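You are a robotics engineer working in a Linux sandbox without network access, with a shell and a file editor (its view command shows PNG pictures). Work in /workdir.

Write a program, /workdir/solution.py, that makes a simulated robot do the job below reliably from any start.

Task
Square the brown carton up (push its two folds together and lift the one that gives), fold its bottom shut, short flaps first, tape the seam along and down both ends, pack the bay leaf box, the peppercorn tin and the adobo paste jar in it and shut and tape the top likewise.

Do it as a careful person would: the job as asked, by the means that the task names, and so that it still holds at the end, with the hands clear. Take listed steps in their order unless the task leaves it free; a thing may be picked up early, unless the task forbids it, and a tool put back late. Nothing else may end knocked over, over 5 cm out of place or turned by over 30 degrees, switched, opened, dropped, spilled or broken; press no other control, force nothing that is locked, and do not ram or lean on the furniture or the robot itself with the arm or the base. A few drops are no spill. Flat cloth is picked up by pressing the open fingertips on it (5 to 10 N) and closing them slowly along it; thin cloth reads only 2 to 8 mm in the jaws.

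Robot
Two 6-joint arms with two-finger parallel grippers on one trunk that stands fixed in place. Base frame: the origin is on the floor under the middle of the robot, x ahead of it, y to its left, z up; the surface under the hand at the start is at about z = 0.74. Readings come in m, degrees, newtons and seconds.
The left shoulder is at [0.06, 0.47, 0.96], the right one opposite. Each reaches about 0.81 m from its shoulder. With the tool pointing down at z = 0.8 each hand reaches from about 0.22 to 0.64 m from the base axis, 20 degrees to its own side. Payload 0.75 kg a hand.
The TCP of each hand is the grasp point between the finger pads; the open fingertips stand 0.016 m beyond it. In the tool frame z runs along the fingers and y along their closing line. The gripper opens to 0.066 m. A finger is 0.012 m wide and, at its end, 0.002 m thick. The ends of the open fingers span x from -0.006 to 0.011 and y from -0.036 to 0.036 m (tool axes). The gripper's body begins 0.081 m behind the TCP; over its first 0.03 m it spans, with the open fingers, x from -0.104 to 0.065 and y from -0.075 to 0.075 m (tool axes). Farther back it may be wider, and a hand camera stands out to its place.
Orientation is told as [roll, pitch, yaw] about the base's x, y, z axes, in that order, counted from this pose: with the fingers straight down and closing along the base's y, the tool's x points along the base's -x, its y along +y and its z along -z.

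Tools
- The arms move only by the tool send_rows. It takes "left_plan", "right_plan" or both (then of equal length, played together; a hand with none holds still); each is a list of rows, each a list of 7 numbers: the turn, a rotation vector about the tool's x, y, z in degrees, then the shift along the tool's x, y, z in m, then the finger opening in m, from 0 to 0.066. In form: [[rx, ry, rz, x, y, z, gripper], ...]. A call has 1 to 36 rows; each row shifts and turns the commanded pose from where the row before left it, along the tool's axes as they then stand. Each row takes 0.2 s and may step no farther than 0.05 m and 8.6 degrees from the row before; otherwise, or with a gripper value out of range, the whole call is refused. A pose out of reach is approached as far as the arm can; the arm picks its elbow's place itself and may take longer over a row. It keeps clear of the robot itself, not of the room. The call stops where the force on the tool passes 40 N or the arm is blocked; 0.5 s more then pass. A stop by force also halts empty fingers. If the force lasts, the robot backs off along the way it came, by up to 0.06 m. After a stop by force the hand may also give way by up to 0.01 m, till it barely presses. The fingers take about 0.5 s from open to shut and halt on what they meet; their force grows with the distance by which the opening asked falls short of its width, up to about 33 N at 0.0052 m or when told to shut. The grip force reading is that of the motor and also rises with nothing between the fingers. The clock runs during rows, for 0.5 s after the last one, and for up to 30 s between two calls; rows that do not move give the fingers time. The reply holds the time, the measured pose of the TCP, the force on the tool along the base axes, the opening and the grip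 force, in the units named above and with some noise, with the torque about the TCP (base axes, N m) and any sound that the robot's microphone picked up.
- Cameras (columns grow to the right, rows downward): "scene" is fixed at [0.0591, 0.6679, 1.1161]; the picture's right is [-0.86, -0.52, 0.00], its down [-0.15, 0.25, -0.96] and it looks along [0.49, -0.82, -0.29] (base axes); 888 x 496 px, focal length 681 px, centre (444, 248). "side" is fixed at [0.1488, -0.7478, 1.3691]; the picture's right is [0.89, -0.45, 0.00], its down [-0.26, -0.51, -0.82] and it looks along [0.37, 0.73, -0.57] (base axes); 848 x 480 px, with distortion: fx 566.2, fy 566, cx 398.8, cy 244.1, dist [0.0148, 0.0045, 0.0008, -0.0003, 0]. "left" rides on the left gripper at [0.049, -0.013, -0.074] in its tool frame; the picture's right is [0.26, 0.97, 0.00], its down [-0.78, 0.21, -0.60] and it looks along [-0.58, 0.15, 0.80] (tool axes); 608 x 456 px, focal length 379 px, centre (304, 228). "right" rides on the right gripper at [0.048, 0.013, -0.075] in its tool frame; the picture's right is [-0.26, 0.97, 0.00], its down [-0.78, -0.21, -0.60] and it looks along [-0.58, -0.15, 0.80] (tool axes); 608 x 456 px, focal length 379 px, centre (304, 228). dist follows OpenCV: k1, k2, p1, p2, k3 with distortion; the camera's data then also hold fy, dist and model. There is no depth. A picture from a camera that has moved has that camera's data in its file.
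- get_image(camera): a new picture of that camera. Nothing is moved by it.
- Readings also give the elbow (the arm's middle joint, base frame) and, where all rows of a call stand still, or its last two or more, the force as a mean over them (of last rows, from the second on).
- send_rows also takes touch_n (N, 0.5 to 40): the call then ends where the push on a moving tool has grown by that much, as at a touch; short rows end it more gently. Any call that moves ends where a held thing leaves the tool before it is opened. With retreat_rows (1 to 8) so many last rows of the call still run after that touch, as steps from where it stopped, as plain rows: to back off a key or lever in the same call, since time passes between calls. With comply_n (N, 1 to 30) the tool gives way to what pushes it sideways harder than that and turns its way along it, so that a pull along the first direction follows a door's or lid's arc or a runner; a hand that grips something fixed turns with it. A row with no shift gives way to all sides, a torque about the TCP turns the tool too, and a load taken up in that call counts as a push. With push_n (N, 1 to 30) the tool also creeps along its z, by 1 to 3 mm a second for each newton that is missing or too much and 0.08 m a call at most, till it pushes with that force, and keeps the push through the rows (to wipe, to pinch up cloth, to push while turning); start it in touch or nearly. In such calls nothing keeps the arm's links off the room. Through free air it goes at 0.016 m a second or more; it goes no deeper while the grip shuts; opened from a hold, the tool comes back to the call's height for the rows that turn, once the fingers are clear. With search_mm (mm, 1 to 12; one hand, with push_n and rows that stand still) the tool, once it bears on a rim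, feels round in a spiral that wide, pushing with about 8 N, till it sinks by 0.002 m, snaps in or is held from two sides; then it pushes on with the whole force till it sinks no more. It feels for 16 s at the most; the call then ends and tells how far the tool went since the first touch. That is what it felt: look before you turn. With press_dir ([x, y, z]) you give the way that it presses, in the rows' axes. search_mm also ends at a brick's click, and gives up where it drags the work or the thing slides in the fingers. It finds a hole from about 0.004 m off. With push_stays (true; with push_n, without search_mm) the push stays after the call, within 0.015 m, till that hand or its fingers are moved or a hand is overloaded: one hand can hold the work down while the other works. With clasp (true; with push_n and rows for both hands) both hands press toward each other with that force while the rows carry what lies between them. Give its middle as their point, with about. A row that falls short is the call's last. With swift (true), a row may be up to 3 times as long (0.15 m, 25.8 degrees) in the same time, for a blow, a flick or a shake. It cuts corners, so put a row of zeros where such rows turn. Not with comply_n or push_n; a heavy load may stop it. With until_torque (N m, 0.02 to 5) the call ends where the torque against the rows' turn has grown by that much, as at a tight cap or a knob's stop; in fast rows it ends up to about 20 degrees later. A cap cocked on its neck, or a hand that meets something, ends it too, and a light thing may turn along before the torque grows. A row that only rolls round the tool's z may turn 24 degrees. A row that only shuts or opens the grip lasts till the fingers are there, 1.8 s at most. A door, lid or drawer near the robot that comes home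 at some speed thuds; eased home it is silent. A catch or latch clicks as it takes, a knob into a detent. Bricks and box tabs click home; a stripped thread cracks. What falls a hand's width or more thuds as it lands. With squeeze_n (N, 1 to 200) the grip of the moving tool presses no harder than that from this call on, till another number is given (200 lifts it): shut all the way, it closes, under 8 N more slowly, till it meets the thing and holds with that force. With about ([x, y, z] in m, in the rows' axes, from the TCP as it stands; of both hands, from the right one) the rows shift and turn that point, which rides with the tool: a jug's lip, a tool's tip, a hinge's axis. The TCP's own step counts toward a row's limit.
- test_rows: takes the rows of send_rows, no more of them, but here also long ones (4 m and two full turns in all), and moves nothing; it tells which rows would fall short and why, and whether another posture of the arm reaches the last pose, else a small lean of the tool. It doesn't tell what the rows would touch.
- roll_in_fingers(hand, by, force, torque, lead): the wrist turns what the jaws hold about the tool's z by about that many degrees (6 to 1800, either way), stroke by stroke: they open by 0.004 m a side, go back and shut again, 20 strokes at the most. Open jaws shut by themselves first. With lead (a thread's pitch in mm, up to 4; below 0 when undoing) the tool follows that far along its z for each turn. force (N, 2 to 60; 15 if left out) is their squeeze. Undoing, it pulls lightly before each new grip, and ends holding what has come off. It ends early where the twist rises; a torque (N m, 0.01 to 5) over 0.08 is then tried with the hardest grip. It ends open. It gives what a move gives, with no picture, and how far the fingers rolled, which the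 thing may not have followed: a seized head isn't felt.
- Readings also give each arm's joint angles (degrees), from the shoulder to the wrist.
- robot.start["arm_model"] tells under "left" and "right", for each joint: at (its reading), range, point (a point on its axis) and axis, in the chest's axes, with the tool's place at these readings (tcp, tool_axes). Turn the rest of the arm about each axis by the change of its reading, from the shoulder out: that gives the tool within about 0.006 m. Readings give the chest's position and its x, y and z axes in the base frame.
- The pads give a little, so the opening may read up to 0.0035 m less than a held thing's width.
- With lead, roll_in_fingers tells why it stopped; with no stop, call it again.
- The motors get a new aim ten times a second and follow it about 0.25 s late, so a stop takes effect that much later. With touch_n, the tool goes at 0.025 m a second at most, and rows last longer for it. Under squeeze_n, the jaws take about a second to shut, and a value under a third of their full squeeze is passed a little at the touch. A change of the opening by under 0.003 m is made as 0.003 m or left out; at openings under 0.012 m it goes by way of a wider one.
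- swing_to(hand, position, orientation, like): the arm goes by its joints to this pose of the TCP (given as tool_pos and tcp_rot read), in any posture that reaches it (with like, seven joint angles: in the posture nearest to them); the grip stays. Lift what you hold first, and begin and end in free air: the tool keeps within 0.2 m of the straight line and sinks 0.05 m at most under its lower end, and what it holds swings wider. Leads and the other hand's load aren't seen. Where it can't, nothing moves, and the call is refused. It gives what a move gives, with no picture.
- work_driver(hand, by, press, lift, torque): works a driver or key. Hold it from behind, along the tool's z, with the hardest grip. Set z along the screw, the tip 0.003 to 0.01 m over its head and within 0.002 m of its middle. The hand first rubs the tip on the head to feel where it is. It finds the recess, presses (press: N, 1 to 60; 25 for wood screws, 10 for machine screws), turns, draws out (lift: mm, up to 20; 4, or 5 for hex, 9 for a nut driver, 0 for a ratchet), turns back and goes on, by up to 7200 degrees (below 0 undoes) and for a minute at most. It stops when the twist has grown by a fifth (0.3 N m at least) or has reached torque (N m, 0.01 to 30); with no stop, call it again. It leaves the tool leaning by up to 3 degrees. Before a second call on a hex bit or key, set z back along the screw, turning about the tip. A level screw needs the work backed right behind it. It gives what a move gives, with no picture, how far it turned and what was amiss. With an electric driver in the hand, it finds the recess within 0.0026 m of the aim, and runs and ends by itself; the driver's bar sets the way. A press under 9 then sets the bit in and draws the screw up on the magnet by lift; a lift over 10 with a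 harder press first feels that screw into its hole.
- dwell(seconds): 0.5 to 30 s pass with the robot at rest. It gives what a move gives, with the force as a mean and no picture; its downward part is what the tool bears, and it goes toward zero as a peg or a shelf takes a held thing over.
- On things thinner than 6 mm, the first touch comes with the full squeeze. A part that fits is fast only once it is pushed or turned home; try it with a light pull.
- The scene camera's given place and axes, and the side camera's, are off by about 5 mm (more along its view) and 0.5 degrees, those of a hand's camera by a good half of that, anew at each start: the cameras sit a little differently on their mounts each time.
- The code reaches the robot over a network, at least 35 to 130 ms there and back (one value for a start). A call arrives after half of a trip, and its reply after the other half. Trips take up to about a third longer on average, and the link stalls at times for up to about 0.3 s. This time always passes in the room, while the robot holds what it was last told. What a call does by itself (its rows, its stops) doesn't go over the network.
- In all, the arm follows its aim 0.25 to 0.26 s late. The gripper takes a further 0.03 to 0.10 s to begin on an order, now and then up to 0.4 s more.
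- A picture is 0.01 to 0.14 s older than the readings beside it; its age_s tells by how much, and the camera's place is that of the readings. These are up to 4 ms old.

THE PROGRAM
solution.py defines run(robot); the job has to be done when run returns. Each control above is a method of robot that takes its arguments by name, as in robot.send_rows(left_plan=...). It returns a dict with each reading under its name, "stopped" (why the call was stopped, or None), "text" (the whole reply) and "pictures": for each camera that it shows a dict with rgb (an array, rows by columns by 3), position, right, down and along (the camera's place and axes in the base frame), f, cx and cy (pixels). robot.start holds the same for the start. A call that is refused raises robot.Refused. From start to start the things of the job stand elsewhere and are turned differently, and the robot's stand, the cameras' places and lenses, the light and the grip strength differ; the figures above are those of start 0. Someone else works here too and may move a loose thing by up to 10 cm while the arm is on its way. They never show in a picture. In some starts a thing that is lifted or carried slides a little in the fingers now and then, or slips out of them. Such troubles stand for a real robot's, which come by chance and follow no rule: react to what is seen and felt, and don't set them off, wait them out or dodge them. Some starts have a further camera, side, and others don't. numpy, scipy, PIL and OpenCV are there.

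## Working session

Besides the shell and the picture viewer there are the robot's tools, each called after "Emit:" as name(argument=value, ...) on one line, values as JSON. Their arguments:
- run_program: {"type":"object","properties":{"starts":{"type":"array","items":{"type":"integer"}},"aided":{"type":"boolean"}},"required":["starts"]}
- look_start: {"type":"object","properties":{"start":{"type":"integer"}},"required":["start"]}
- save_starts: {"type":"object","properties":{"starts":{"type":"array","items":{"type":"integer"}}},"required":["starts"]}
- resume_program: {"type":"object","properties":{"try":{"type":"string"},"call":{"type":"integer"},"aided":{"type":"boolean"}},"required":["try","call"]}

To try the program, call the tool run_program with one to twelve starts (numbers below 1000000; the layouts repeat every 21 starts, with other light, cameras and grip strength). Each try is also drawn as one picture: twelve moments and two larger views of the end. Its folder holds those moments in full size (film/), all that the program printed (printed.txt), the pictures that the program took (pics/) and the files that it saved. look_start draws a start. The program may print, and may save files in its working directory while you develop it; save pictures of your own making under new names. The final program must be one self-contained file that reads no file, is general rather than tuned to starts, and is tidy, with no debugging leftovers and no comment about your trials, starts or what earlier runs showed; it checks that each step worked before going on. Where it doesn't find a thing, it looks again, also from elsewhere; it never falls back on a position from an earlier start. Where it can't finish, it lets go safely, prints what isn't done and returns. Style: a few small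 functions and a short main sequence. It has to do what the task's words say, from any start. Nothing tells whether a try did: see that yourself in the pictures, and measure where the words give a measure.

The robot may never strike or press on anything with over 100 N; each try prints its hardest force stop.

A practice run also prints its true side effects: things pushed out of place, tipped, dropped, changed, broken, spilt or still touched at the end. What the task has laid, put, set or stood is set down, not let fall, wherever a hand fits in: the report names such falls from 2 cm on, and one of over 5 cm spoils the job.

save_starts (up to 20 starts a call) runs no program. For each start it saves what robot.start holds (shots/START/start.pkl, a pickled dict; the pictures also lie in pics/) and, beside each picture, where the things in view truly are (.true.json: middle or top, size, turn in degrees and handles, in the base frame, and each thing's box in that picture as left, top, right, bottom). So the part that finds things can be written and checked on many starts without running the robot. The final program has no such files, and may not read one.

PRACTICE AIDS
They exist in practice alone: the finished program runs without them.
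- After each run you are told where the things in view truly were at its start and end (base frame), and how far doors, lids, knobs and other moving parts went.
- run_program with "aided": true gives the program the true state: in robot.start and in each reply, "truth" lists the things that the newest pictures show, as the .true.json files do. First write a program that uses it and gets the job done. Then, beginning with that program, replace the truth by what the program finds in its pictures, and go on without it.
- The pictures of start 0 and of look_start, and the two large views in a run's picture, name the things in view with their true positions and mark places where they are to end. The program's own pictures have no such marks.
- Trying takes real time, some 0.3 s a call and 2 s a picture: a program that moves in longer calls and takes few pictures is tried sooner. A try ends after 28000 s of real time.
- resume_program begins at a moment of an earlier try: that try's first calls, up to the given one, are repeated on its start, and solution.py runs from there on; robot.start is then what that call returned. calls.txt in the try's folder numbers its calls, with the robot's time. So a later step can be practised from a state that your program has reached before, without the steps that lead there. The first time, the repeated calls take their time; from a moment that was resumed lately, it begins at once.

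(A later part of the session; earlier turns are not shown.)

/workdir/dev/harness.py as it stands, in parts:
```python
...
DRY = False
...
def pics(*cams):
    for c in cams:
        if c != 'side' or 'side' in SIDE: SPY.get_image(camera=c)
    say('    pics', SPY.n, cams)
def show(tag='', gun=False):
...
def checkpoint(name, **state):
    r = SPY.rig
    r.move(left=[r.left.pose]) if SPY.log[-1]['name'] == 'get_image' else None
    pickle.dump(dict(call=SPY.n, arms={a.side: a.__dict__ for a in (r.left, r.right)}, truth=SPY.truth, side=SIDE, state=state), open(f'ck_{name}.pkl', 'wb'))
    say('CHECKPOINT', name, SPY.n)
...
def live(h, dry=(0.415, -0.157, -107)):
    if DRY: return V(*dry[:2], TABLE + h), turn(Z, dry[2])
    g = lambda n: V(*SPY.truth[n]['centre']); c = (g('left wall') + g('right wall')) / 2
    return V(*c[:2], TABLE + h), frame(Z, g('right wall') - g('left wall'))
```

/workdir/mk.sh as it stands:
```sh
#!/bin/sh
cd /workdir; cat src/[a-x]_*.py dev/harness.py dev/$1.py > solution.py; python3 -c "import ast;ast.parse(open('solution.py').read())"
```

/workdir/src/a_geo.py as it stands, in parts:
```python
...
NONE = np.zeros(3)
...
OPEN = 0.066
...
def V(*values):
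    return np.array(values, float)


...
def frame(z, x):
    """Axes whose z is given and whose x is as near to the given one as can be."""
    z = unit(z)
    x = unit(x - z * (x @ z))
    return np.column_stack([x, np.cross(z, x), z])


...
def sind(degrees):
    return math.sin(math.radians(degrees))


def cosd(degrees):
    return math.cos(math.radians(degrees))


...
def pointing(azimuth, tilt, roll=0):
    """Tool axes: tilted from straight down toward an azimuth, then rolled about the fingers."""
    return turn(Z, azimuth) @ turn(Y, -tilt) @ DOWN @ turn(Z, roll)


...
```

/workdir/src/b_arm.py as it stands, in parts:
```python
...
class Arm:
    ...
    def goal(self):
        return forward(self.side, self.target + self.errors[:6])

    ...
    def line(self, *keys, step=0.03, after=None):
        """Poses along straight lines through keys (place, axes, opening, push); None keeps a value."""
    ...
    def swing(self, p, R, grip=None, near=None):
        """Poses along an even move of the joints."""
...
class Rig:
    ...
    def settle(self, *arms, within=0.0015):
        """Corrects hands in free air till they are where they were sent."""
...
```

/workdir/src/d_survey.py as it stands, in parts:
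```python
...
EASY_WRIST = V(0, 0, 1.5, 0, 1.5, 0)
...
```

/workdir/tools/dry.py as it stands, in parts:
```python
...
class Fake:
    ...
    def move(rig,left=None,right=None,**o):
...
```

Emit:
resume_program(try="037_start10", call=189, aided=true)

```text
start 10: the program ran to its end; ended at 333 s after 21 calls; force stops 0; side effects: parcel is still touched; picture: runs/038_start10/film.png
truly, at the start (base frame, m): brown carton middle [0.423, -0.038, 0.742], turned -91.0 degrees; bay leaf box middle [0.579, 0.196, 0.762], turned -166.0 degrees; brown carton inside top [0.379, -0.037, 0.818], turned -91.0 degrees; peppercorn tin middle [0.565, 0.275, 0.764], turned -170.0 degrees; adobo paste jar middle [0.55, 0.353, 0.764], turned -170.0 degrees; pink tray middle [0.565, 0.275, 0.747], turned -170.0 degrees; brown carton left bottom flap middle [0.339, -0.001, 0.748], turned to 0.0 degrees (shut 90.0, open 0.0); brown carton front bottom flap middle [0.335, -0.036, 0.742], turned to 0.0 degrees (shut 90.0, open 0.0); brown carton left wall middle [0.424, -0.003, 0.748], turned to 2.0 degrees (shut 90.0, open 0.0); brown carton back bottom flap middle [0.332, -0.186, 0.751], turned to 0.0 degrees (shut 90.0, open 0.0); brown carton right bottom flap middle [0.335, -0.221, 0.744], turned to -0.0 degrees (shut 90.0, open 0.0); brown carton back wall middle [0.421, -0.188, 0.751], turned to 178.0 degrees (shut 90.0, open 0.0); brown carton left top flap middle [0.509, -0.004, 0.748], turned to 0.0 degrees (shut 90.0, open 0.0); brown carton right wall middle [0.42, -0.223, 0.744], turned to 2.0 degrees (shut 90.0, open 0.0); brown carton front top flap middle [0.512, -0.039, 0.742], turned to 0.0 degrees (shut 90.0, open 0.0); brown carton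 back top flap middle [0.51, -0.189, 0.751], turned to 0.0 degrees (shut 90.0, open 0.0)
truly, at the end (base frame, m): brown carton middle [0.315, -0.13, 0.866], turned -108.0 degrees; bay leaf box middle [0.579, 0.196, 0.762], turned -166.0 degrees; brown carton inside top [0.388, -0.154, 0.911], turned -108.0 degrees; peppercorn tin middle [0.565, 0.275, 0.764], turned -170.0 degrees; adobo paste jar middle [0.55, 0.353, 0.764], turned -170.0 degrees; brown carton front bottom flap middle [0.337, -0.138, 0.947], turned to 38.1 degrees (shut 90.0, open 0.0); brown carton back bottom flap middle [0.447, -0.174, 0.952], turned to 23.6 degrees (shut 90.0, open 0.0); brown carton left bottom flap middle [0.411, -0.084, 0.916], turned to 85.8 degrees (shut 90.0, open 0.0); brown carton right bottom flap middle [0.365, -0.225, 0.916], turned to 85.6 degrees (shut 90.0, open 0.0); brown carton front top flap middle [0.316, -0.131, 0.778], turned to 0.7 degrees (shut 90.0, open 0.0); brown carton left wall middle [0.423, -0.048, 0.866], turned to 89.8 degrees (shut 90.0, open 0.0); brown carton right wall middle [0.353, -0.261, 0.866], turned to 89.8 degrees (shut 90.0, open 0.0); brown carton back wall middle [0.461, -0.178, 0.866], turned to 90.2 degrees (shut 90.0, open 0.0); brown carton left top flap middle [0.423, -0.048, 0.782], turned to 0.0 degrees (shut 90.0, open 0.0); brown carton right top flap middle [0.353, -0.261, 0.782], turned to -0.0 degrees (shut 90.0, open 0.0); brown carton back top flap middle [0.462, -0.179, 0.778], turned to -0.9 degrees (shut 90.0, open 0.0)
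truly, parts that move: brown carton left bottom flap turns from 90 (shut) to 0 (open) degrees: 0 at the start, 0 to 89.4 on the way, 85.8 at the end; brown carton front bottom flap turns from 90 (shut) to 0 (open) degrees: 0 at the start, -0.4 to 78.8 on the way, 38.1 at the end; brown carton left wall turns from 90 (shut) to 0 (open) degrees: 2 at the start, 2 to 89.9 on the way, 89.8 at the end; brown carton back bottom flap turns from 90 (shut) to 0 (open) degrees: 0 at the start, 0 to 51.2 on the way, 23.6 at the end; brown carton right bottom flap turns from 90 (shut) to 0 (open) degrees: -0 at the start, -0 to 89.6 on the way, 85.6 at the end; brown carton back wall turns from 90 (shut) to 0 (open) degrees: 178 at the start, 90.1 to 178 on the way, 90.2 at the end; brown carton left top flap turns from 90 (shut) to 0 (open) degrees: 0 at the start, 0 to 0 on the way, 0 at the end; brown carton right wall turns from 90 (shut) to 0 (open) degrees: 2 at the start, 2 to 89.9 on the way, 89.8 at the end
```

```bash
cd /workdir; ./lg | sed 's/ t=[0-9]*//'
```

```text
runs/038_start10
    pics 190 ('side',)
[195] ready l:e0/1/0 F0/0/3 r:e2/2/2 F-1/0/-4 o66 w 89.1 b 86/84/37/1 t 0/-0/0/2 342/-138/866 -107/90
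[197] far 5 3 l:e-3/-2/0 F-5/11/3 r:e3/0/-1 F17/9/4 o66 w 89.1 b 86/84/36/5 t 0/-0/0/2 343/-139/866 -107/90
[198] far 10 5.5 l:e-3/-2/-0 F-7/9/2 r:e2/1/-1 F17/8/7 o66 w 89.1 b 86/84/36/11 t 0/-0/0/2 343/-139/866 -107/90
[199] far 15 8 l:e-2/-2/-0 F-10/9/3 r:e0/1/-2 F16/6/8 o66 w 89.1 b 86/84/36/18 t 0/-0/0/2 343/-139/866 -107/90
[200] far 20 8 l:e0/-0/-0 F-8/8/2 r:e-4/4/-6 F-6/-10/1 o66 w 89.7 b 86/85/35/30 t 0/-0/-0/3 345/-140/866 -107/90
[201] far 26 7.5 l:e2/0/-0 F-7/10/4 r:e-2/4/-7 F-8/-8/2 o66 w 89.9 b 86/86/34/37 t 0/-0/-0/3 346/-141/866 -107/90
[202] far 32 6.5 l:e2/0/-0 F-6/8/3 r:e-1/3/-7 F-7/-9/-1 o66 w 89.9 b 86/86/34/42 t 0/-0/-0/3 346/-141/866 -107/90
[203] far 40 5.5 l:e1/-1/-0 F-6/9/2 r:e2/1/-5 F-8/-9/-1 o66 w 89.7 b 86/87/34/47 t 0/-0/0/2 346/-141/866 -108/90
[204] far 50 5 l:e-0/-2/0 F-3/2/4 r:e5/-0/-2 F20/10/8 o66 w 89.6 b 87/87/34/51 t 0/-0/1/1 345/-141/866 -108/90
[205] far 60 5 l:e-12/-7/-1 F-5/3/1 r:e9/-3/6 F18/8/15 o66 w 89.7 b 87/87/44/45 t 0/-0/8/-0 336/-138/866 -108/90
[206] far 70 5 l:e-20/-11/-1 F-5/0/1 r:e15/-7/6 F16/5/13 o65 w 89.7 b 88/88/60/41 t 0/-0/11/-1 329/-137/865 -107/90
[207] far 80 5 l:e-24/-12/-1 F-5/1/1 r:e18/-10/7 F18/6/18 o66 w 89.7 b 89/88/73/40 t 0/-0/11/-2 325/-139/865 -107/90
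[208] far 90 5 l:e-24/-12/-1 F-5/0/2 r:e20/-12/9 F16/6/20 o66 w 89.7 b 89/89/78/40 t 0/-0/11/-2 325/-139/865 -107/90
    pics 209 ('side',)
[210] out l:e-1/0/1 F2/-11/-6 r:e-0/-2/-2 F-1/-0/-6 o66 w 89.8 b 86/86/38/24 t 0/-0/1/-1 315/-130/866 -108/90
CHECKPOINT roof 210
```

```bash
cd /workdir; cat > dev/e14.py <<'E'
RESUME = ('037_start10', 'near')
def main(rig, L, R, rim, S):
    pics('side'); rim, S = live(0.177); W = lambda a, b, z: rim + S @ V(a, b, z)
    up = lambda k, h: (k[0] + Z * h, *k[1:])
    def brace(gap=0, F=0):
        Rt = pointing(-40, 68)
        return W(0.005, -0.0775 - gap, -0.012) - Rt @ V(0.002, 0, 0.016), Rt, 0, S @ Y * F
    def far(an, F=0, r=0.060):
        r = np.interp(an, (50, 90), (r, 0.05)); e = max(an, 27)
        tip = V(0.015, 0.0757 - r * sind(an) + 0.002 * cosd(an) + max(0, 0.0765 - r) * sind(e - an), r * cosd(an) + 0.002 * sind(an))
        Rt = frame(-Z, -Y)
        return W(*tip) - S @ Rt @ V(0.007, 0, 0.016), S @ Rt, 0, S @ V(0, -cosd(e), -sind(e)) * F
    def near(an, F=0, D=0):
        r = np.interp(an, (40, 90), (0.062, 0.047)); Rt = S.T @ pointing(-85, 48)
        tip = V(-0.085, -0.0757 + r * sind(an) - 0.002 * cosd(an), r * cosd(an) + 0.002 * sind(an))
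        return W(*tip) - S @ Rt @ V(0.007, -np.sign(Rt[1, 1]) * 0.033, 0.016), S @ Rt, OPEN, S @ V(0, cosd(an), -sind(an)) * F - Z * D
    rig.move(left=L.line(brace(0.02)), right=R.line(up(far(-15), 0.04)))
    rig.move(right=R.line(far(-12))); rig.settle(L, R); show('ready')
    rig.move(left=L.line(brace(), step=0.007), right=R.line(far(0), step=0.007))
    for top, F in ((5, 3), (10, 5.5), (15, 7.5), (22, 7), (30, 6), (40, 5), (50, 5), (60, 5), (70, 5), (80, 6), (90, 8)):
        rig.move(left=L.line(brace(0, F * cosd(max(top, 27))), step=0.006), right=R.line(far(top, F), step=0.006)); show(f'far {top} {F}')
    rig.move(left=L.line(brace(0.03), up(brace(0.05), 0.12)))
    rig.move(left=L.swing(*up(near(25), 0.06)[:3], EASY_WRIST)); rig.move(left=L.line(near(28))); rig.settle(L); show('left ready')
    for top, F, D in ((38, 1, 0), (48, 2.5, 0), (58, 3.5, 0), (68, 4.5, 0), (78, 5.5, 0), (90, 6, 2), (90, 6, 8)):
        rig.move(left=L.line(near(top, F, D), step=0.006)); show(f'near {top} {F}')
    rig.move(right=R.line((R.goal[0], None, None, NONE), (R.goal[0] + Z * 0.1,), step=0.01)); show('out')
    pics('side'); rim, S = live(0.177)
    checkpoint('held', rim=rim, S=S)
E
./mk.sh e14; python3 tools/dry.py 10 v | tail -14 | cut -c1-90
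```

```text
203 613 r span 0.511 wx 0.44 wz 1.13 76>77 0>-0 78>77 54>54 min|j5| 77 jump 1
204 614 l span 0.496 wx 0.14 wz 0.99 81>82 99>77 33>38 -115>-92 min|j5| 33 jump 6
205 615 l span 0.558 wx 0.16 wz 1.11 82>57 77>-34 38>55 -92>49 min|j5| 38 jump 9
206 615 l span 0.551 wx 0.41 wz 1.12 57>66 -34>-40 55>46 49>58 min|j5| 46 jump 3
207 617 l span 0.545 wx 0.42 wz 1.12 66>63 -40>-40 46>47 58>58 min|j5| 46 jump 1
208 617 l span 0.548 wx 0.42 wz 1.11 63>62 -40>-40 47>47 58>58 min|j5| 47 jump 1
209 617 l span 0.549 wx 0.43 wz 1.10 62>61 -40>-41 47>46 58>59 min|j5| 46 jump 1
210 617 l span 0.548 wx 0.43 wz 1.09 61>62 -41>-41 46>46 59>61 min|j5| 46 jump 1
211 617 l span 0.547 wx 0.43 wz 1.08 62>63 -41>-42 46>45 61>62 min|j5| 45 jump 1
212 617 l span 0.544 wx 0.43 wz 1.07 63>64 -42>-44 45>43 62>64 min|j5| 43 jump 1
213 617 l span 0.542 wx 0.43 wz 1.07 64>64 -44>-44 43>43 64>64 min|j5| 43 jump 0
214 618 r span 0.552 wx 0.44 wz 1.13 77>60 0>0 77>95 54>54 min|j5| 77 jump 2
216 566 l span 0.542 wx 0.43 wz 1.07 64>64 -44>-44 43>43 64>64 min|j5| 43 jump 0
10 CHECKPOINT held 217 29.199999999999992
```

```bash
cd /workdir; sed -i 's/rig.move(left=L.swing(\*up(near(25), 0.06)\[:3\], EASY_WRIST)); /rig.move(left=L.line(up(near(25), 0.05))); /' dev/e14.py; ./mk.sh e14; python3 tools/dry.py 10 v | tail -13 | head -3| cut -c1-90
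```

```text
204 614 l span 0.496 wx 0.14 wz 0.99 81>82 99>77 33>38 -115>-92 min|j5| 33 jump 6
205 615 l span 0.554 wx 0.17 wz 1.12 82>59 77>-35 38>53 -92>51 min|j5| 17 jump 37
206 615 l span 0.546 wx 0.41 wz 1.12 59>66 -35>-40 53>46 51>58 min|j5| 46 jump 4
```

Emit:
resume_program(try="037_start10", call=189, aided=true)

```text
start 10: the program ran to its end; ended at 346 s after 34 calls; force stops 1, the hardest at 40 N; side effects: parcel left is still touched; parcel left bottom is still touched; picture: runs/039_start10/film.png
truly, at the start (base frame, m): brown carton middle [0.423, -0.038, 0.742], turned -91.0 degrees; bay leaf box middle [0.579, 0.196, 0.762], turned -166.0 degrees; brown carton inside top [0.379, -0.037, 0.818], turned -91.0 degrees; peppercorn tin middle [0.565, 0.275, 0.764], turned -170.0 degrees; adobo paste jar middle [0.55, 0.353, 0.764], turned -170.0 degrees; pink tray middle [0.565, 0.275, 0.747], turned -170.0 degrees; brown carton left bottom flap middle [0.339, -0.001, 0.748], turned to 0.0 degrees (shut 90.0, open 0.0); brown carton front bottom flap middle [0.335, -0.036, 0.742], turned to 0.0 degrees (shut 90.0, open 0.0); brown carton left wall middle [0.424, -0.003, 0.748], turned to 2.0 degrees (shut 90.0, open 0.0); brown carton back bottom flap middle [0.332, -0.186, 0.751], turned to 0.0 degrees (shut 90.0, open 0.0); brown carton right bottom flap middle [0.335, -0.221, 0.744], turned to -0.0 degrees (shut 90.0, open 0.0); brown carton back wall middle [0.421, -0.188, 0.751], turned to 178.0 degrees (shut 90.0, open 0.0); brown carton left top flap middle [0.509, -0.004, 0.748], turned to 0.0 degrees (shut 90.0, open 0.0); brown carton right wall middle [0.42, -0.223, 0.744], turned to 2.0 degrees (shut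 90.0, open 0.0); brown carton front top flap middle [0.512, -0.039, 0.742], turned to 0.0 degrees (shut 90.0, open 0.0); brown carton back top flap middle [0.51, -0.189, 0.751], turned to 0.0 degrees (shut 90.0, open 0.0)
truly, at the end (base frame, m): brown carton middle [0.298, -0.114, 0.866], turned -112.0 degrees; bay leaf box middle [0.579, 0.196, 0.762], turned -166.0 degrees; brown carton inside top [0.369, -0.143, 0.911], turned -112.0 degrees; peppercorn tin middle [0.565, 0.275, 0.764], turned -170.0 degrees; adobo paste jar middle [0.55, 0.353, 0.764], turned -170.0 degrees; brown carton left bottom flap middle [0.399, -0.068, 0.889], turned to 129.2 degrees (shut 90.0, open 0.0); brown carton left wall middle [0.411, -0.041, 0.866], turned to 88.1 degrees (shut 90.0, open 0.0); brown carton back bottom flap middle [0.434, -0.174, 0.955], turned to 6.9 degrees (shut 90.0, open 0.0); brown carton back wall middle [0.438, -0.176, 0.866], turned to 91.9 degrees (shut 90.0, open 0.0); brown carton left top flap middle [0.411, -0.041, 0.781], turned to 0.0 degrees (shut 90.0, open 0.0); brown carton front bottom flap middle [0.318, -0.122, 0.948], turned to 34.5 degrees (shut 90.0, open 0.0); brown carton right bottom flap middle [0.341, -0.214, 0.918], turned to 82.6 degrees (shut 90.0, open 0.0); brown carton back top flap middle [0.44, -0.177, 0.778], turned to -2.0 degrees (shut 90.0, open 0.0); brown carton front top flap middle [0.301, -0.115, 0.778], turned to 4.5 degrees (shut 90.0, open 0.0); brown carton right wall middle [0.326, -0.248, 0.866], turned to 88.1 degrees (shut 90.0, open 0.0); brown carton right top flap middle [0.326, -0.248, 0.782], turned to -0.0 degrees (shut 90.0, open 0.0)
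truly, parts that move: brown carton left bottom flap turns from 90 (shut) to 0 (open) degrees: 0 at the start, 0 to 129.4 on the way, 129.2 at the end; brown carton front bottom flap turns from 90 (shut) to 0 (open) degrees: 0 at the start, 0 to 36.6 on the way, 34.5 at the end; brown carton left wall turns from 90 (shut) to 0 (open) degrees: 2 at the start, 2 to 89.2 on the way, 88.1 at the end; brown carton back bottom flap turns from 90 (shut) to 0 (open) degrees: 0 at the start, 0 to 18.6 on the way, 6.9 at the end; brown carton right bottom flap turns from 90 (shut) to 0 (open) degrees: -0 at the start, -0 to 84.5 on the way, 82.6 at the end; brown carton back wall turns from 90 (shut) to 0 (open) degrees: 178 at the start, 90.8 to 178 on the way, 91.9 at the end; brown carton left top flap turns from 90 (shut) to 0 (open) degrees: 0 at the start, 0 to 0 on the way, 0 at the end; brown carton right wall turns from 90 (shut) to 0 (open) degrees: 2 at the start, 2 to 89.2 on the way, 88.1 at the end
```

```bash
cd /workdir; ./lg | sed 's/ t=[0-9]*//'
```

```text
runs/039_start10
    pics 190 ('side',)
[195] ready l:e-0/0/1 F3/-11/-6 r:e-0/-1/-2 F-13/-8/-4 w 89.1 b 86/84/37/1 t 0/-0/0/2 342/-138/866 -107/90
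[197] far 5 3 l:e-0/-1/-0 F-5/7/3 r:e1/-1/-3 F20/10/5 w 89.1 b 86/84/36/6 t 0/-0/0/2 345/-139/866 -107/90
[198] far 10 5.5 l:e0/-2/-1 F-6/9/4 r:e2/-1/-4 F18/8/4 w 89.1 b 86/84/36/10 t 0/-0/0/2 347/-140/866 -111/88
[199] far 15 7.5 l:e-0/-1/-2 F-8/6/0 r:e4/-6/-6 F22/7/4 w 89.1 b 86/84/36/12 t 0/-0/-0/2 348/-140/866 -112/87
[200] far 22 7 l:e-5/-3/-2 F-8/8/0 r:e7/-9/-4 F22/6/5 w 89.1 b 86/84/36/13 t 0/-0/-0/2 345/-139/866 -112/85
[201] far 30 6 l:e-11/-6/-3 F-8/5/2 r:e10/-13/-3 F22/5/6 w 89.1 b 86/84/36/14 t 0/-0/-0/2 342/-138/866 -112/84
[202] far 40 5 l:e-18/-9/-3 F-8/4/1 r:e13/-17/-2 F21/4/6 w 89.1 b 86/84/36/13 t 0/-0/-0/2 338/-136/865 -112/82
[203] far 50 5 l:e-27/-12/-3 F-9/2/2 r:e17/-22/-2 F23/4/6 w 89.1 b 86/84/36/8 t 0/-0/0/2 334/-134/865 -112/80
[204] far 60 5 l:e-30/-14/-4 F-10/6/1 r:e19/-24/0 F23/3/7 w 89.1 b 86/84/36/9 t 0/-0/3/2 330/-133/864 -112/80
[205] far 70 5 l:e-33/-15/-4 F-10/2/2 r:e21/-26/1 F20/1/8 w 89.1 b 86/84/35/10 t 0/-0/6/2 325/-134/864 -111/82
[206] far 80 6 l:e-35/-16/-5 F-8/2/1 r:e21/-26/2 F14/-3/10 w 89.1 b 86/84/35/13 t 0/-0/12/1 322/-133/863 -110/84
[207] far 90 8 l:e-37/-16/-5 F-7/0/1 r:e20/-25/-2 F11/-3/18 w 89.1 b 86/84/35/18 t 0/-0/12/1 316/-131/865 -110/89
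[213] left ready l:e-0/-1/14 F-5/8/29 o66 r:e11/-14/-3 F7/-2/16 w 89.2 b 86/84/34/19 t 0/-0/7/-6 305/-123/866 -109/90
    call 214 stopped in row 2 (left hand): the force on the tool passed its limit at 40 N (the readings are from after the stop); the commanded pose is now the measured one
[214] near 38 1 l:e0/0/0 F2/-1/3 o66 r:e15/-17/-2 F0/-1/2 w 89.2 b 86/84/34/18 t 0/-0/4/-2 310/-125/866 -110/90
[215] near 48 2.5 l:e3/4/-3 F-8/10/-0 o66 r:e16/-18/-2 F-0/-0/-0 w 89.2 b 86/84/34/7 t 0/-0/3/0 300/-117/866 -112/90
[216] near 58 3.5 l:e4/3/-5 F-10/10/-1 o66 r:e15/-18/-2 F-0/-0/0 w 89.2 b 86/84/34/7 t 0/-0/3/0 300/-117/866 -112/90
[217] near 68 4.5 l:e4/3/-7 F-2/3/2 o66 r:e15/-18/-2 F0/-1/-1 w 89.2 b 86/84/34/7 t 0/-0/3/0 300/-117/866 -112/90
[218] near 78 5.5 l:e2/5/-12 F-1/2/5 o66 r:e15/-18/-2 F1/0/0 w 89.2 b 86/84/34/7 t 0/-0/3/0 300/-117/866 -112/90
[219] near 90 6 l:e2/1/-9 F4/-2/12 o66 r:e15/-18/-2 F-0/-1/-0 w 89.0 b 101/84/34/7 t 0/-0/3/0 300/-117/866 -112/90
[220] near 90 6 l:e0/3/-25 F-2/2/10 o66 r:e15/-17/-2 F0/-1/-0 w 88.1 b 129/83/34/7 t 0/-0/4/-2 298/-114/866 -112/90
[221] out l:e-0/3/-25 F-2/2/10 o66 r:e12/-17/16 F-2/-2/-5 w 88.1 b 129/83/34/7 t 0/-0/4/-2 298/-114/866 -112/90
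    pics 222 ('side',)
CHECKPOINT held 223
```

```bash
cd /workdir; cat > dev/f0.py <<'E'
up = lambda k, h: (k[0] + Z * h, *k[1:])
def fold(rig, hinge, inward, across, end, lean, force, r=0.048):
    """The right hand turns a standing flap over in its jaws, then presses it on with the outer finger."""
    R = rig.right
    along = lambda a: inward * sind(a) + Z * cosd(a)
    def pose(angle, tool, gap, push=0, clear=0):
        axes = frame(-along(tool), across); tip = hinge + along(angle) * r - along(angle + 90) * (0.002 + clear)
        return tip + along(tool + 90) * gap / 2 - axes[:, 2] * 0.016, axes, gap, along(angle + 90) * push
    rig.move(right=R.line(up(pose(0, 0, 0.04, 0, 0.018), 0.06))); rig.settle(R)
    rig.move(right=R.line(pose(0, 0, 0.04, 0, 0.018), step=0.015)); rig.settle(R); show('over')
    rig.move(right=R.line(pose(0, 0, 0.04, 0, 0.018)[:2] + (0.004,))); show('shut')
    for part in ((6, 12, 18), (24, 30, 36), (43, 50)):
        rig.move(right=[pose(a, a, 0.004)[:3] + (-Z * 2,) for a in part]); show(f'turn {part[-1]}')
    rig.move(right=R.line(pose(50, 50, 0.034, force), step=0.008)); show('open')
    rig.move(right=R.line(*[pose(a, t, 0.034, force) for a, t in ((53, 40), (56, 30), (60, 20))], step=0.008)); show('back')
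    for a in np.linspace(60, end, 4)[1:]:
        rig.move(right=R.line(pose(a, np.interp(a, (60, 85), (20, lean)), 0.034, force), step=0.006)); show(f'press {a:.0f}')
    return pose
E
cat > dev/e14.py <<'E'
RESUME = ('037_start10', 'near')
def main(rig, L, R, rim, S):
    pics('side'); rim, S = live(0.177); W = lambda a, b, z: rim + S @ V(a, b, z)
    def near(an, F=0, D=0):
        r = np.interp(an, (40, 90), (0.062, 0.047)); Rt = S.T @ pointing(-85, 48)
        tip = V(-0.085, -0.0757 + r * sind(an) - 0.002 * cosd(an), r * cosd(an) + 0.002 * sind(an))
        return W(*tip) - S @ Rt @ V(0.007, -np.sign(Rt[1, 1]) * 0.033, 0.016), S @ Rt, OPEN, S @ V(0, cosd(an), -sind(an)) * F - Z * D
    rig.move(left=L.line((L.goal[0] + V(-0.02, 0.1, 0.12),)))
    rig.move(left=L.swing(*up(near(25), 0.08)[:3], EASY_WRIST) [:-3])
    rig.move(left=L.line((L.goal[0] + V(0, 0.1, 0.0),)))
    pose = fold(rig, W(0.065, 0.0757, 0), -S[:, 1], S[:, 0], 90, -12, 5)
    rig.move(right=R.line(pose(90, -12, 0, 8), step=0.008)); show('closed')
    rim, S = live(0.177)
    rig.move(left=L.line(up(near(25), 0.05), near(28))); rig.settle(L); show('left ready')
    for top, F, D in ((38, 1, 0), (48, 2.5, 0), (58, 3.5, 0), (68, 4.5, 0), (78, 5.5, 0), (90, 6, 2), (90, 6, 8)):
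        rig.move(left=L.line(near(top, F, D), step=0.006)); show(f'near {top} {F}')
    rig.move(right=R.line((R.goal[0], None, None, NONE), (R.goal[0] + Z * 0.1,), step=0.01)); show('out')
    pics('side'); rim, S = live(0.177)
    checkpoint('held', rim=rim, S=S)
E
sed -i 's#dev/harness.py dev/\$1.py#dev/harness.py dev/f0.py dev/$1.py#' mk.sh; ./mk.sh e14; python3 tools/dry.py 10 v | cut -c1-90
```

```text
190 618 l span 0.490 wx 0.17 wz 1.08 79>96 84>69 32>33 -98>-80 min|j5| 32 jump 5
191 619 l span 0.549 wx 0.18 wz 1.19 96>61 69>-12 33>53 -80>21 min|j5| 33 jump 8
192 620 l span 0.531 wx 0.36 wz 1.20 61>86 -12>-21 53>47 21>35 min|j5| 47 jump 7
193 601 r span 0.569 wx 0.47 wz 1.23 51>63 6>-0 102>95 54>-44 min|j5| 95 jump 7
194 602 r span 0.538 wx 0.47 wz 1.18 63>74 -0>0 95>84 -44>-44 min|j5| 84 jump 3
195 603 r span 0.517 wx 0.47 wz 1.18 74>74 0>-0 84>84 -44>-44 min|j5| 84 jump 0
196 605 r span 0.500 wx 0.39 wz 1.17 74>91 0>-16 84>66 -44>-30 min|j5| 66 jump 6
197 605 r span 0.448 wx 0.32 wz 1.13 91>105 -16>-39 66>56 -30>-7 min|j5| 56 jump 9
198 605 r span 0.397 wx 0.28 wz 1.09 105>113 -39>-61 56>56 -7>16 min|j5| 55 jump 12
199 606 r span 0.378 wx 0.27 wz 1.08 113>115 -61>-62 56>56 16>19 min|j5| 56 jump 2
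200 607 r span 0.429 wx 0.28 wz 1.09 115>101 -62>-20 56>61 19>-21 min|j5| 54 jump 7
201 609 r span 0.452 wx 0.36 wz 1.14 101>95 -20>-6 61>68 -21>-33 min|j5| 61 jump 7
202 609 r span 0.476 wx 0.41 wz 1.14 95>88 -6>4 68>78 -33>-41 min|j5| 68 jump 6
203 609 r span 0.487 wx 0.44 wz 1.13 88>84 4>9 78>82 -41>-44 min|j5| 78 jump 2
204 622 r span 0.496 wx 0.45 wz 1.13 84>81 9>9 82>83 -44>-45 min|j5| 82 jump 1
205 624 l span 0.554 wx 0.37 wz 1.12 86>66 -21>-40 47>46 35>58 min|j5| 46 jump 9
206 626 l span 0.545 wx 0.42 wz 1.12 66>63 -40>-40 46>47 58>58 min|j5| 46 jump 1
207 626 l span 0.548 wx 0.42 wz 1.11 63>62 -40>-40 47>47 58>58 min|j5| 47 jump 1
208 626 l span 0.549 wx 0.43 wz 1.10 62>61 -40>-41 47>46 58>59 min|j5| 46 jump 1
209 626 l span 0.548 wx 0.43 wz 1.09 61>62 -41>-41 46>46 59>61 min|j5| 46 jump 1
210 626 l span 0.547 wx 0.43 wz 1.08 62>63 -41>-42 46>45 61>62 min|j5| 45 jump 1
211 626 l span 0.544 wx 0.43 wz 1.07 63>64 -42>-44 45>43 62>64 min|j5| 43 jump 1
212 626 l span 0.542 wx 0.43 wz 1.07 64>64 -44>-44 43>43 64>64 min|j5| 43 jump 0
213 627 r span 0.538 wx 0.47 wz 1.13 81>66 9>9 83>101 -45>-42 min|j5| 83 jump 2
215 566 l span 0.542 wx 0.43 wz 1.07 64>64 -44>-44 43>43 64>64 min|j5| 43 jump 0
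10 CHECKPOINT held 216 32.29999999999999
```

Emit:
resume_program(try="037_start10", call=189, aided=true)

```text
start 10: the program ran to its end; ended at 352 s after 32 calls; force stops 0; side effects: parcel back bottom is still touched; picture: runs/040_start10/film.png
truly, at the start (base frame, m): brown carton middle [0.423, -0.038, 0.742], turned -91.0 degrees; bay leaf box middle [0.579, 0.196, 0.762], turned -166.0 degrees; brown carton inside top [0.379, -0.037, 0.818], turned -91.0 degrees; peppercorn tin middle [0.565, 0.275, 0.764], turned -170.0 degrees; adobo paste jar middle [0.55, 0.353, 0.764], turned -170.0 degrees; pink tray middle [0.565, 0.275, 0.747], turned -170.0 degrees; brown carton left bottom flap middle [0.339, -0.001, 0.748], turned to 0.0 degrees (shut 90.0, open 0.0); brown carton front bottom flap middle [0.335, -0.036, 0.742], turned to 0.0 degrees (shut 90.0, open 0.0); brown carton left wall middle [0.424, -0.003, 0.748], turned to 2.0 degrees (shut 90.0, open 0.0); brown carton back bottom flap middle [0.332, -0.186, 0.751], turned to 0.0 degrees (shut 90.0, open 0.0); brown carton right bottom flap middle [0.335, -0.221, 0.744], turned to -0.0 degrees (shut 90.0, open 0.0); brown carton back wall middle [0.421, -0.188, 0.751], turned to 178.0 degrees (shut 90.0, open 0.0); brown carton left top flap middle [0.509, -0.004, 0.748], turned to 0.0 degrees (shut 90.0, open 0.0); brown carton right wall middle [0.42, -0.223, 0.744], turned to 2.0 degrees (shut 90.0, open 0.0); brown carton front top flap middle [0.512, -0.039, 0.742], turned to 0.0 degrees (shut 90.0, open 0.0); brown carton back top flap middle [0.51, -0.189, 0.751], turned to 0.0 degrees (shut 90.0, open 0.0)
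truly, at the end (base frame, m): brown carton middle [0.274, -0.159, 0.953], turned -102.0 degrees; bay leaf box middle [0.579, 0.196, 0.762], turned -166.0 degrees; brown carton inside top [0.358, -0.158, 0.984], turned -102.0 degrees; peppercorn tin middle [0.565, 0.275, 0.764], turned -170.0 degrees; adobo paste jar middle [0.55, 0.353, 0.764], turned -170.0 degrees; brown carton left wall middle [0.367, -0.086, 0.893], turned to 87.4 degrees (shut 90.0, open 0.0); brown carton back bottom flap middle [0.443, -0.165, 1.017], turned to -5.8 degrees (shut 90.0, open 0.0); brown carton right bottom flap middle [0.347, -0.222, 1.026], turned to 84.7 degrees (shut 90.0, open 0.0); brown carton left bottom flap middle [0.369, -0.096, 0.953], turned to 88.7 degrees (shut 90.0, open 0.0); brown carton back wall middle [0.421, -0.204, 0.941], turned to 92.6 degrees (shut 90.0, open 0.0); brown carton right wall middle [0.328, -0.277, 1.001], turned to 87.4 degrees (shut 90.0, open 0.0); brown carton left top flap middle [0.35, -0.124, 0.819], turned to 0.0 degrees (shut 90.0, open 0.0); brown carton front bottom flap middle [0.318, -0.132, 1.016], turned to 48.7 degrees (shut 90.0, open 0.0); brown carton back top flap middle [0.398, -0.242, 0.864], turned to 6.0 degrees (shut 90.0, open 0.0); brown carton right top flap middle [0.31, -0.315, 0.928], turned to -0.3 degrees (shut 90.0, open 0.0); brown carton front top flap middle [0.255, -0.199, 0.876], turned to -0.9 degrees (shut 90.0, open 0.0)
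truly, parts that move: brown carton left bottom flap turns from 90 (shut) to 0 (open) degrees: 0 at the start, 0 to 90 on the way, 88.7 at the end; brown carton front bottom flap turns from 90 (shut) to 0 (open) degrees: 0 at the start, 0 to 90.3 on the way, 48.7 at the end; brown carton left wall turns from 90 (shut) to 0 (open) degrees: 2 at the start, 2 to 91.8 on the way, 87.4 at the end; brown carton back bottom flap turns from 90 (shut) to 0 (open) degrees: 0 at the start, -10.7 to 30.5 on the way, -5.8 at the end; brown carton right bottom flap turns from 90 (shut) to 0 (open) degrees: -0 at the start, -0 to 90 on the way, 84.7 at the end; brown carton back wall turns from 90 (shut) to 0 (open) degrees: 178 at the start, 88.2 to 178 on the way, 92.6 at the end; brown carton left top flap turns from 90 (shut) to 0 (open) degrees: 0 at the start, 0 to 1.9 on the way, 0 at the end; brown carton right wall turns from 90 (shut) to 0 (open) degrees: 2 at the start, 2 to 91.8 on the way, 87.4 at the end
```

```bash
cd /workdir; ./lg | sed 's/ t=[0-9]*//; 2,13s/ l:e[^ ]* F[^ ]*//'
```

```text
runs/040_start10
    pics 190 ('side',)
[199] over o66 r:e-1/0/1 F3/2/-5 o40 w 89.1 b 86/84/37/1 t 0/-0/0/2 342/-138/866 -107/90
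[200] shut o66 r:e-2/-0/4 F-2/-1/-5 o4 w 89.1 b 86/84/36/1 t 0/-0/0/1 339/-137/866 -107/90
[201] turn 18 o66 r:e1/-2/2 F7/4/4 o6 w 89.1 b 86/84/36/8 t 0/-0/1/-0 334/-134/866 -108/90
    call 202 stopped in row 1 (right hand): the held thing left the tool; the commanded pose is now the measured one
[202] turn 36 o66 r:e0/0/0 F-2/-2/0 o5 w 89.1 b 86/84/36/11 t 0/-0/1/-0 335/-134/866 -108/90
    call 203 stopped in row 2 (right hand): the held thing left the tool; the commanded pose is now the measured one
[203] turn 50 o66 r:e0/0/0 F1/1/2 o5 w 89.9 b 85/85/35/30 t 0/-0/1/-1 322/-125/866 -110/90
[204] open o66 r:e2/4/7 F4/3/11 o33 w 89.9 b 87/87/55/20 t 0/-0/11/-1 304/-119/865 -110/89
[205] back o66 r:e-4/5/-3 F-7/-7/-3 o34 w 89.8 b 86/85/37/14 t 0/-0/1/-1 298/-118/866 -109/90
[206] press 70 o66 r:e-3/5/-2 F-8/-6/-2 o34 w 89.8 b 86/85/37/14 t 0/-0/1/-1 298/-118/866 -109/90
[207] press 80 o66 r:e-1/2/-2 F-9/-6/-2 o34 w 89.8 b 86/85/37/14 t 0/-0/1/-1 297/-118/866 -109/90
[208] press 90 l:e-4/-2/1 F-2/2/-1 o66 r:e-0/1/-2 F-10/-7/-2 o34 w 89.8 b 86/85/36/14 t 0/-0/1/-1 297/-117/866 -109/90
[209] closed l:e-4/-2/1 F-2/2/-1 o66 r:e0/2/-5 F-10/-6/0 o2 w 89.8 b 86/85/36/7 t 0/-0/1/-0 284/-120/913 -107/110
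[211] left ready l:e-0/0/-0 F9/-10/-0 o66 r:e1/2/-5 F-8/-4/0 o2 w 89.8 b 86/85/36/7 t 0/-0/1/1 285/-120/912 -107/109
[212] near 38 1 l:e2/0/3 F-8/10/1 o66 r:e3/-1/-6 F-7/-6/1 o2 w 89.8 b 86/85/36/7 t 0/-0/1/4 288/-122/911 -107/109
[213] near 48 2.5 l:e1/-1/5 F-8/9/4 o66 r:e6/-6/-7 F2/-2/2 o2 w 90.0 b 86/86/41/6 t 0/-0/1/9 293/-125/905 -108/107
[214] near 58 3.5 l:e-1/-3/6 F-6/7/10 o66 r:e6/-6/-7 F-1/-4/0 o2 w 91.2 b 87/88/59/5 t -0/-0/1/12 292/-128/902 -108/106
[215] near 68 4.5 l:e7/1/4 F-2/1/8 o66 r:e6/-6/-7 F-2/-4/2 o2 w 91.8 b 88/89/77/1 t 0/-0/1/13 286/-138/891 -105/102
[216] near 78 5.5 l:e8/3/1 F3/-0/11 o66 r:e5/-5/-6 F-2/-4/5 o3 w 91.7 b 90/90/90/-1 t 0/-0/1/14 283/-139/887 -104/100
[217] near 90 6 l:e10/2/4 F4/-3/17 o66 r:e0/-0/-4 F-5/-3/8 o3 w 91.7 b 90/90/90/-6 t 2/-0/1/16 278/-139/878 -102/96
[218] near 90 6 l:e7/1/-4 F0/2/20 o66 r:e-1/2/-3 F-6/-4/7 o3 w 91.7 b 90/90/90/-11 t 2/-0/1/19 275/-145/866 -99/92
[219] out l:e-1/8/-39 F-1/-0/3 o66 r:e1/-1/3 F-0/1/-6 o2 w 87.4 b 89/85/49/-6 t 0/-0/-1/6 274/-159/952 -102/96
    pics 220 ('side',)
CHECKPOINT held 221
```

```bash
cd /workdir; cat > dev/f0.py <<'E'
up = lambda k, h: (k[0] + Z * h, *k[1:])
def pad(hinge, inward, across, angle, push=0, down=0, lean=0, gap=0.03, r=0.062):
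    """The right hand, fingers down, with the tip of its outer pad on a flap."""
    along = lambda a: inward * sind(a) + Z * cosd(a)
    axes = frame(-along(lean), across); tip = hinge + along(angle) * r - along(angle + 90) * 0.002
    return tip + along(lean + 90) * gap / 2 - axes @ V(0.002, 0, 0.016), axes, gap, along(angle + 90) * push - Z * down
E
cat > dev/e14.py <<'E'
RESUME = ('037_start10', 'near')
def main(rig, L, R, rim, S):
    pics('side'); rim, S = live(0.177); W = lambda a, b, z: rim + S @ V(a, b, z)
    def brace(gap=0, F=0):
        Rt = pointing(-40, 68)
        return W(0.01, -0.0775 - gap, -0.012) - Rt @ V(0.002, 0, 0.016), Rt, 0, S @ Y * F
    far = lambda an, F=0, D=0, g=0.03: pad(W(0.015, 0.0757, 0), -S[:, 1], -S[:, 0], an, F, D, np.interp(an, (50, 80), (0, -12)), g, np.interp(an, (50, 90), (0.064, 0.052)))
    def near(an, F=0, D=0):
        r = np.interp(an, (40, 90), (0.062, 0.047)); Rt = S.T @ pointing(-85, 48)
        tip = V(-0.085, -0.0757 + r * sind(an) - 0.002 * cosd(an), r * cosd(an) + 0.002 * sind(an))
        return W(*tip) - S @ Rt @ V(0.007, -np.sign(Rt[1, 1]) * 0.033, 0.016), S @ Rt, OPEN, S @ V(0, cosd(an), -sind(an)) * F - Z * D
    rig.move(left=L.line(brace(0.02)), right=R.line(up(far(-10), 0.04)))
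    rig.move(right=R.line(far(-10))); rig.settle(L, R); show('ready')
    rig.move(left=L.line(brace(), step=0.007), right=R.line(far(0), step=0.007))
    for top, F, D in ((5, 3, 1), (10, 5.5, 2.5), (15, 7.5, 4), (22, 6.5, 3.5), (30, 5.5, 2.5), (40, 5, 1.5), (50, 5, 1), (60, 5, 1), (70, 5, 1), (80, 5.5, 1), (90, 6, 2)):
        rig.move(left=L.line(brace(0, F * cosd(top)), step=0.006), right=R.line(far(top, F, D), step=0.006)); show(f'far {top} {F}')
    rig.move(right=R.line(far(90, 6, 2, 0), step=0.005)); show('closed')
    if not DRY and SPY.truth['back bottom flap']['now'] < 80: return
    rim, S = live(0.177)
    rig.move(left=L.line(brace(0.03), (brace(0.03)[0] + V(0, 0.12, 0.12),)))
    rig.move(left=L.swing(near(25)[0] + V(0, 0.06, 0.08), near(25)[1], OPEN, EASY_WRIST))
    rig.move(left=L.line(up(near(25), 0.03), near(28))); rig.settle(L); show('left ready')
    for top, F, D in ((38, 1, 0), (48, 2.5, 0), (58, 3.5, 0), (68, 4.5, 0), (78, 5.5, 0), (90, 6, 2), (90, 6, 8)):
        rig.move(left=L.line(near(top, F, D), step=0.006)); show(f'near {top} {F}')
    rig.move(right=R.line((R.goal[0], None, None, NONE), (R.goal[0] + Z * 0.1,), step=0.01)); show('out')
    pics('side'); rim, S = live(0.177)
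    checkpoint('held', rim=rim, S=S)
E
./mk.sh e14; python3 tools/dry.py 10 v | cut -c1-90 | sed -n '1,3p;28,34p'
```

```text
190 610 l span 0.498 wx 0.17 wz 0.99 79>83 84>98 32>35 -98>-116 min|j5| 32 jump 7
190 610 r span 0.573 wx 0.47 wz 1.22 51>49 6>-0 102>100 54>140 min|j5| 99 jump 6
191 611 r span 0.564 wx 0.48 wz 1.20 49>59 -0>0 100>91 140>140 min|j5| 91 jump 5
204 615 r span 0.527 wx 0.47 wz 1.13 73>70 9>9 86>87 141>139 min|j5| 86 jump 1
205 618 l span 0.488 wx 0.16 wz 0.99 79>109 97>93 33>32 -114>-108 min|j5| 32 jump 6
206 619 l span 0.529 wx 0.17 wz 1.11 109>70 93>-38 32>56 -108>56 min|j5| 32 jump 9
207 620 l span 0.547 wx 0.41 wz 1.12 70>66 -38>-40 56>46 56>58 min|j5| 46 jump 4
208 622 l span 0.545 wx 0.42 wz 1.12 66>63 -40>-40 46>47 58>58 min|j5| 46 jump 1
209 622 l span 0.548 wx 0.42 wz 1.11 63>62 -40>-40 47>47 58>58 min|j5| 47 jump 1
210 622 l span 0.549 wx 0.43 wz 1.10 62>61 -40>-41 47>46 58>59 min|j5| 46 jump 1
```

Emit:
resume_program(try="037_start10", call=189, aided=true)

```text
start 10: the program ran to its end; ended at 351 s after 34 calls; force stops 0; side effects: parcel back bottom is still touched; parcel front bottom is still touched; picture: runs/041_start10/film.png
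truly, at the start (base frame, m): brown carton middle [0.423, -0.038, 0.742], turned -91.0 degrees; bay leaf box middle [0.579, 0.196, 0.762], turned -166.0 degrees; brown carton inside top [0.379, -0.037, 0.818], turned -91.0 degrees; peppercorn tin middle [0.565, 0.275, 0.764], turned -170.0 degrees; adobo paste jar middle [0.55, 0.353, 0.764], turned -170.0 degrees; pink tray middle [0.565, 0.275, 0.747], turned -170.0 degrees; brown carton left bottom flap middle [0.339, -0.001, 0.748], turned to 0.0 degrees (shut 90.0, open 0.0); brown carton front bottom flap middle [0.335, -0.036, 0.742], turned to 0.0 degrees (shut 90.0, open 0.0); brown carton left wall middle [0.424, -0.003, 0.748], turned to 2.0 degrees (shut 90.0, open 0.0); brown carton back bottom flap middle [0.332, -0.186, 0.751], turned to 0.0 degrees (shut 90.0, open 0.0); brown carton right bottom flap middle [0.335, -0.221, 0.744], turned to -0.0 degrees (shut 90.0, open 0.0); brown carton back wall middle [0.421, -0.188, 0.751], turned to 178.0 degrees (shut 90.0, open 0.0); brown carton left top flap middle [0.509, -0.004, 0.748], turned to 0.0 degrees (shut 90.0, open 0.0); brown carton right wall middle [0.42, -0.223, 0.744], turned to 2.0 degrees (shut 90.0, open 0.0); brown carton front top flap middle [0.512, -0.039, 0.742], turned to 0.0 degrees (shut 90.0, open 0.0); brown carton back top flap middle [0.51, -0.189, 0.751], turned to 0.0 degrees (shut 90.0, open 0.0)
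truly, at the end (base frame, m): brown carton middle [0.351, -0.139, 0.866], turned -108.0 degrees; bay leaf box middle [0.579, 0.196, 0.762], turned -166.0 degrees; brown carton inside top [0.424, -0.163, 0.911], turned -108.0 degrees; peppercorn tin middle [0.565, 0.275, 0.764], turned -170.0 degrees; adobo paste jar middle [0.55, 0.353, 0.764], turned -170.0 degrees; brown carton left bottom flap middle [0.446, -0.094, 0.913], turned to 90.0 degrees (shut 90.0, open 0.0); brown carton left wall middle [0.459, -0.058, 0.866], turned to 89.0 degrees (shut 90.0, open 0.0); brown carton back bottom flap middle [0.46, -0.178, 0.92], turned to 85.2 degrees (shut 90.0, open 0.0); brown carton front bottom flap middle [0.387, -0.151, 0.917], turned to 90.3 degrees (shut 90.0, open 0.0); brown carton right bottom flap middle [0.401, -0.234, 0.913], turned to 90.0 degrees (shut 90.0, open 0.0); brown carton back wall middle [0.496, -0.19, 0.866], turned to 91.0 degrees (shut 90.0, open 0.0); brown carton left top flap middle [0.459, -0.058, 0.781], turned to 0.0 degrees (shut 90.0, open 0.0); brown carton right wall middle [0.388, -0.271, 0.866], turned to 89.0 degrees (shut 90.0, open 0.0); brown carton front top flap middle [0.349, -0.139, 0.778], turned to -2.1 degrees (shut 90.0, open 0.0); brown carton right top flap middle [0.388, -0.27, 0.781], turned to -0.0 degrees (shut 90.0, open 0.0); leaflet middle [0.744, -0.195, 0.873], turned -92.0 degrees
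truly, parts that move: brown carton left bottom flap turns from 90 (shut) to 0 (open) degrees: 0 at the start, 0 to 90 on the way, 90 at the end; brown carton front bottom flap turns from 90 (shut) to 0 (open) degrees: 0 at the start, 0 to 90.3 on the way, 90.3 at the end; brown carton left wall turns from 90 (shut) to 0 (open) degrees: 2 at the start, 2 to 89.9 on the way, 89 at the end; brown carton back bottom flap turns from 90 (shut) to 0 (open) degrees: 0 at the start, 0 to 90.3 on the way, 85.2 at the end; brown carton right bottom flap turns from 90 (shut) to 0 (open) degrees: -0 at the start, -0 to 90 on the way, 90 at the end; brown carton back wall turns from 90 (shut) to 0 (open) degrees: 178 at the start, 90.1 to 178 on the way, 91 at the end; brown carton left top flap turns from 90 (shut) to 0 (open) degrees: 0 at the start, 0 to 0 on the way, 0 at the end; brown carton right wall turns from 90 (shut) to 0 (open) degrees: 2 at the start, 2 to 89.9 on the way, 89 at the end
```

```bash
cd /workdir; ./lg | sed 's/ t=[0-9]*//; s/ F[-0-9/]*//g; s/ w [0-9.]*//'
```

```text
runs/041_start10
    pics 190 ('side',)
[195] ready l:e1/0/2 r:e-1/0/1 o30 b 86/84/37/1 t 0/-0/0/2 342/-138/866 -107/90
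[197] far 5 3 l:e-4/-4/-1 r:e-1/-0/-0 o30 b 86/84/36/7 t 0/-0/0/1 343/-138/866 -107/90
[198] far 10 5.5 l:e-4/-4/-1 r:e-0/-0/-1 o31 b 86/84/36/12 t 0/-0/0/1 343/-138/866 -107/90
[199] far 15 7.5 l:e-3/-3/-1 r:e-1/1/-2 o31 b 86/84/36/19 t 0/-0/0/1 343/-138/866 -107/90
[200] far 22 6.5 l:e-2/-3/-1 r:e-1/1/-3 o31 b 86/85/35/26 t 0/-0/-0/2 344/-138/866 -107/90
[201] far 30 5.5 l:e-2/-3/-1 r:e0/1/-3 o31 b 85/85/35/34 t 0/-0/-0/2 344/-139/866 -108/90
[202] far 40 5 l:e-2/-3/-2 r:e2/-2/-2 o31 b 86/86/35/41 t 0/-0/1/1 344/-139/866 -108/90
[203] far 50 5 l:e-3/-4/-1 r:e2/-3/-1 o31 b 86/87/35/51 t 0/-0/1/1 344/-139/866 -108/90
[204] far 60 5 l:e-3/-4/-1 r:e-3/-1/-5 o30 b 88/88/35/66 t 0/-0/1/1 343/-139/866 -108/90
[205] far 70 5 l:e-1/-3/-2 r:e-3/-1/-4 o30 b 89/89/35/76 t 0/-0/0/2 345/-139/866 -108/90
[206] far 80 5.5 l:e-1/-3/-1 r:e-4/-0/-6 o30 b 90/90/35/87 t 0/-0/0/3 346/-139/866 -108/90
[207] far 90 6 l:e0/-2/-2 r:e-2/1/-0 o29 b 90/90/35/90 t 0/-0/-1/4 349/-138/866 -108/90
[208] closed l:e0/-2/-2 r:e-3/-0/-1 b 90/90/35/90 t 0/-0/-2/5 350/-139/866 -108/90
[213] left ready l:e-1/0/-1 o66 r:e-2/-1/-1 b 90/90/35/90 t 0/-0/-2/6 351/-139/866 -108/90
[214] near 38 1 l:e-2/-2/-0 o66 r:e-2/-1/-1 b 90/90/39/90 t 0/-0/-2/6 351/-139/866 -108/90
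[215] near 48 2.5 l:e-2/-2/-2 o66 r:e-2/-1/-1 b 90/90/49/90 t 0/-0/-2/6 351/-139/866 -108/90
[216] near 58 3.5 l:e-1/-1/-2 o66 r:e-2/-1/-1 b 90/90/60/90 t 0/-0/-2/6 351/-139/866 -108/90
[217] near 68 4.5 l:e1/-2/-1 o66 r:e-2/-1/-1 b 90/90/70/90 t 0/-0/-2/6 351/-139/866 -108/90
[218] near 78 5.5 l:e2/-1/-7 o66 r:e-2/-1/-1 b 90/90/87/90 t 0/-0/-2/6 351/-139/866 -108/90
[219] near 90 6 l:e2/-3/-1 o66 r:e-2/-1/-1 b 90/90/90/90 t 0/-0/-2/6 351/-139/866 -108/90
[220] near 90 6 l:e2/-3/-2 o66 r:e-1/-1/-1 b 90/90/90/90 t 0/-0/-2/6 351/-139/866 -108/90
[221] out l:e5/-1/-1 o66 r:e-2/-0/3 b 90/90/90/85 t 0/-0/-2/6 351/-139/866 -108/90
    pics 222 ('side',)
CHECKPOINT held 223
```

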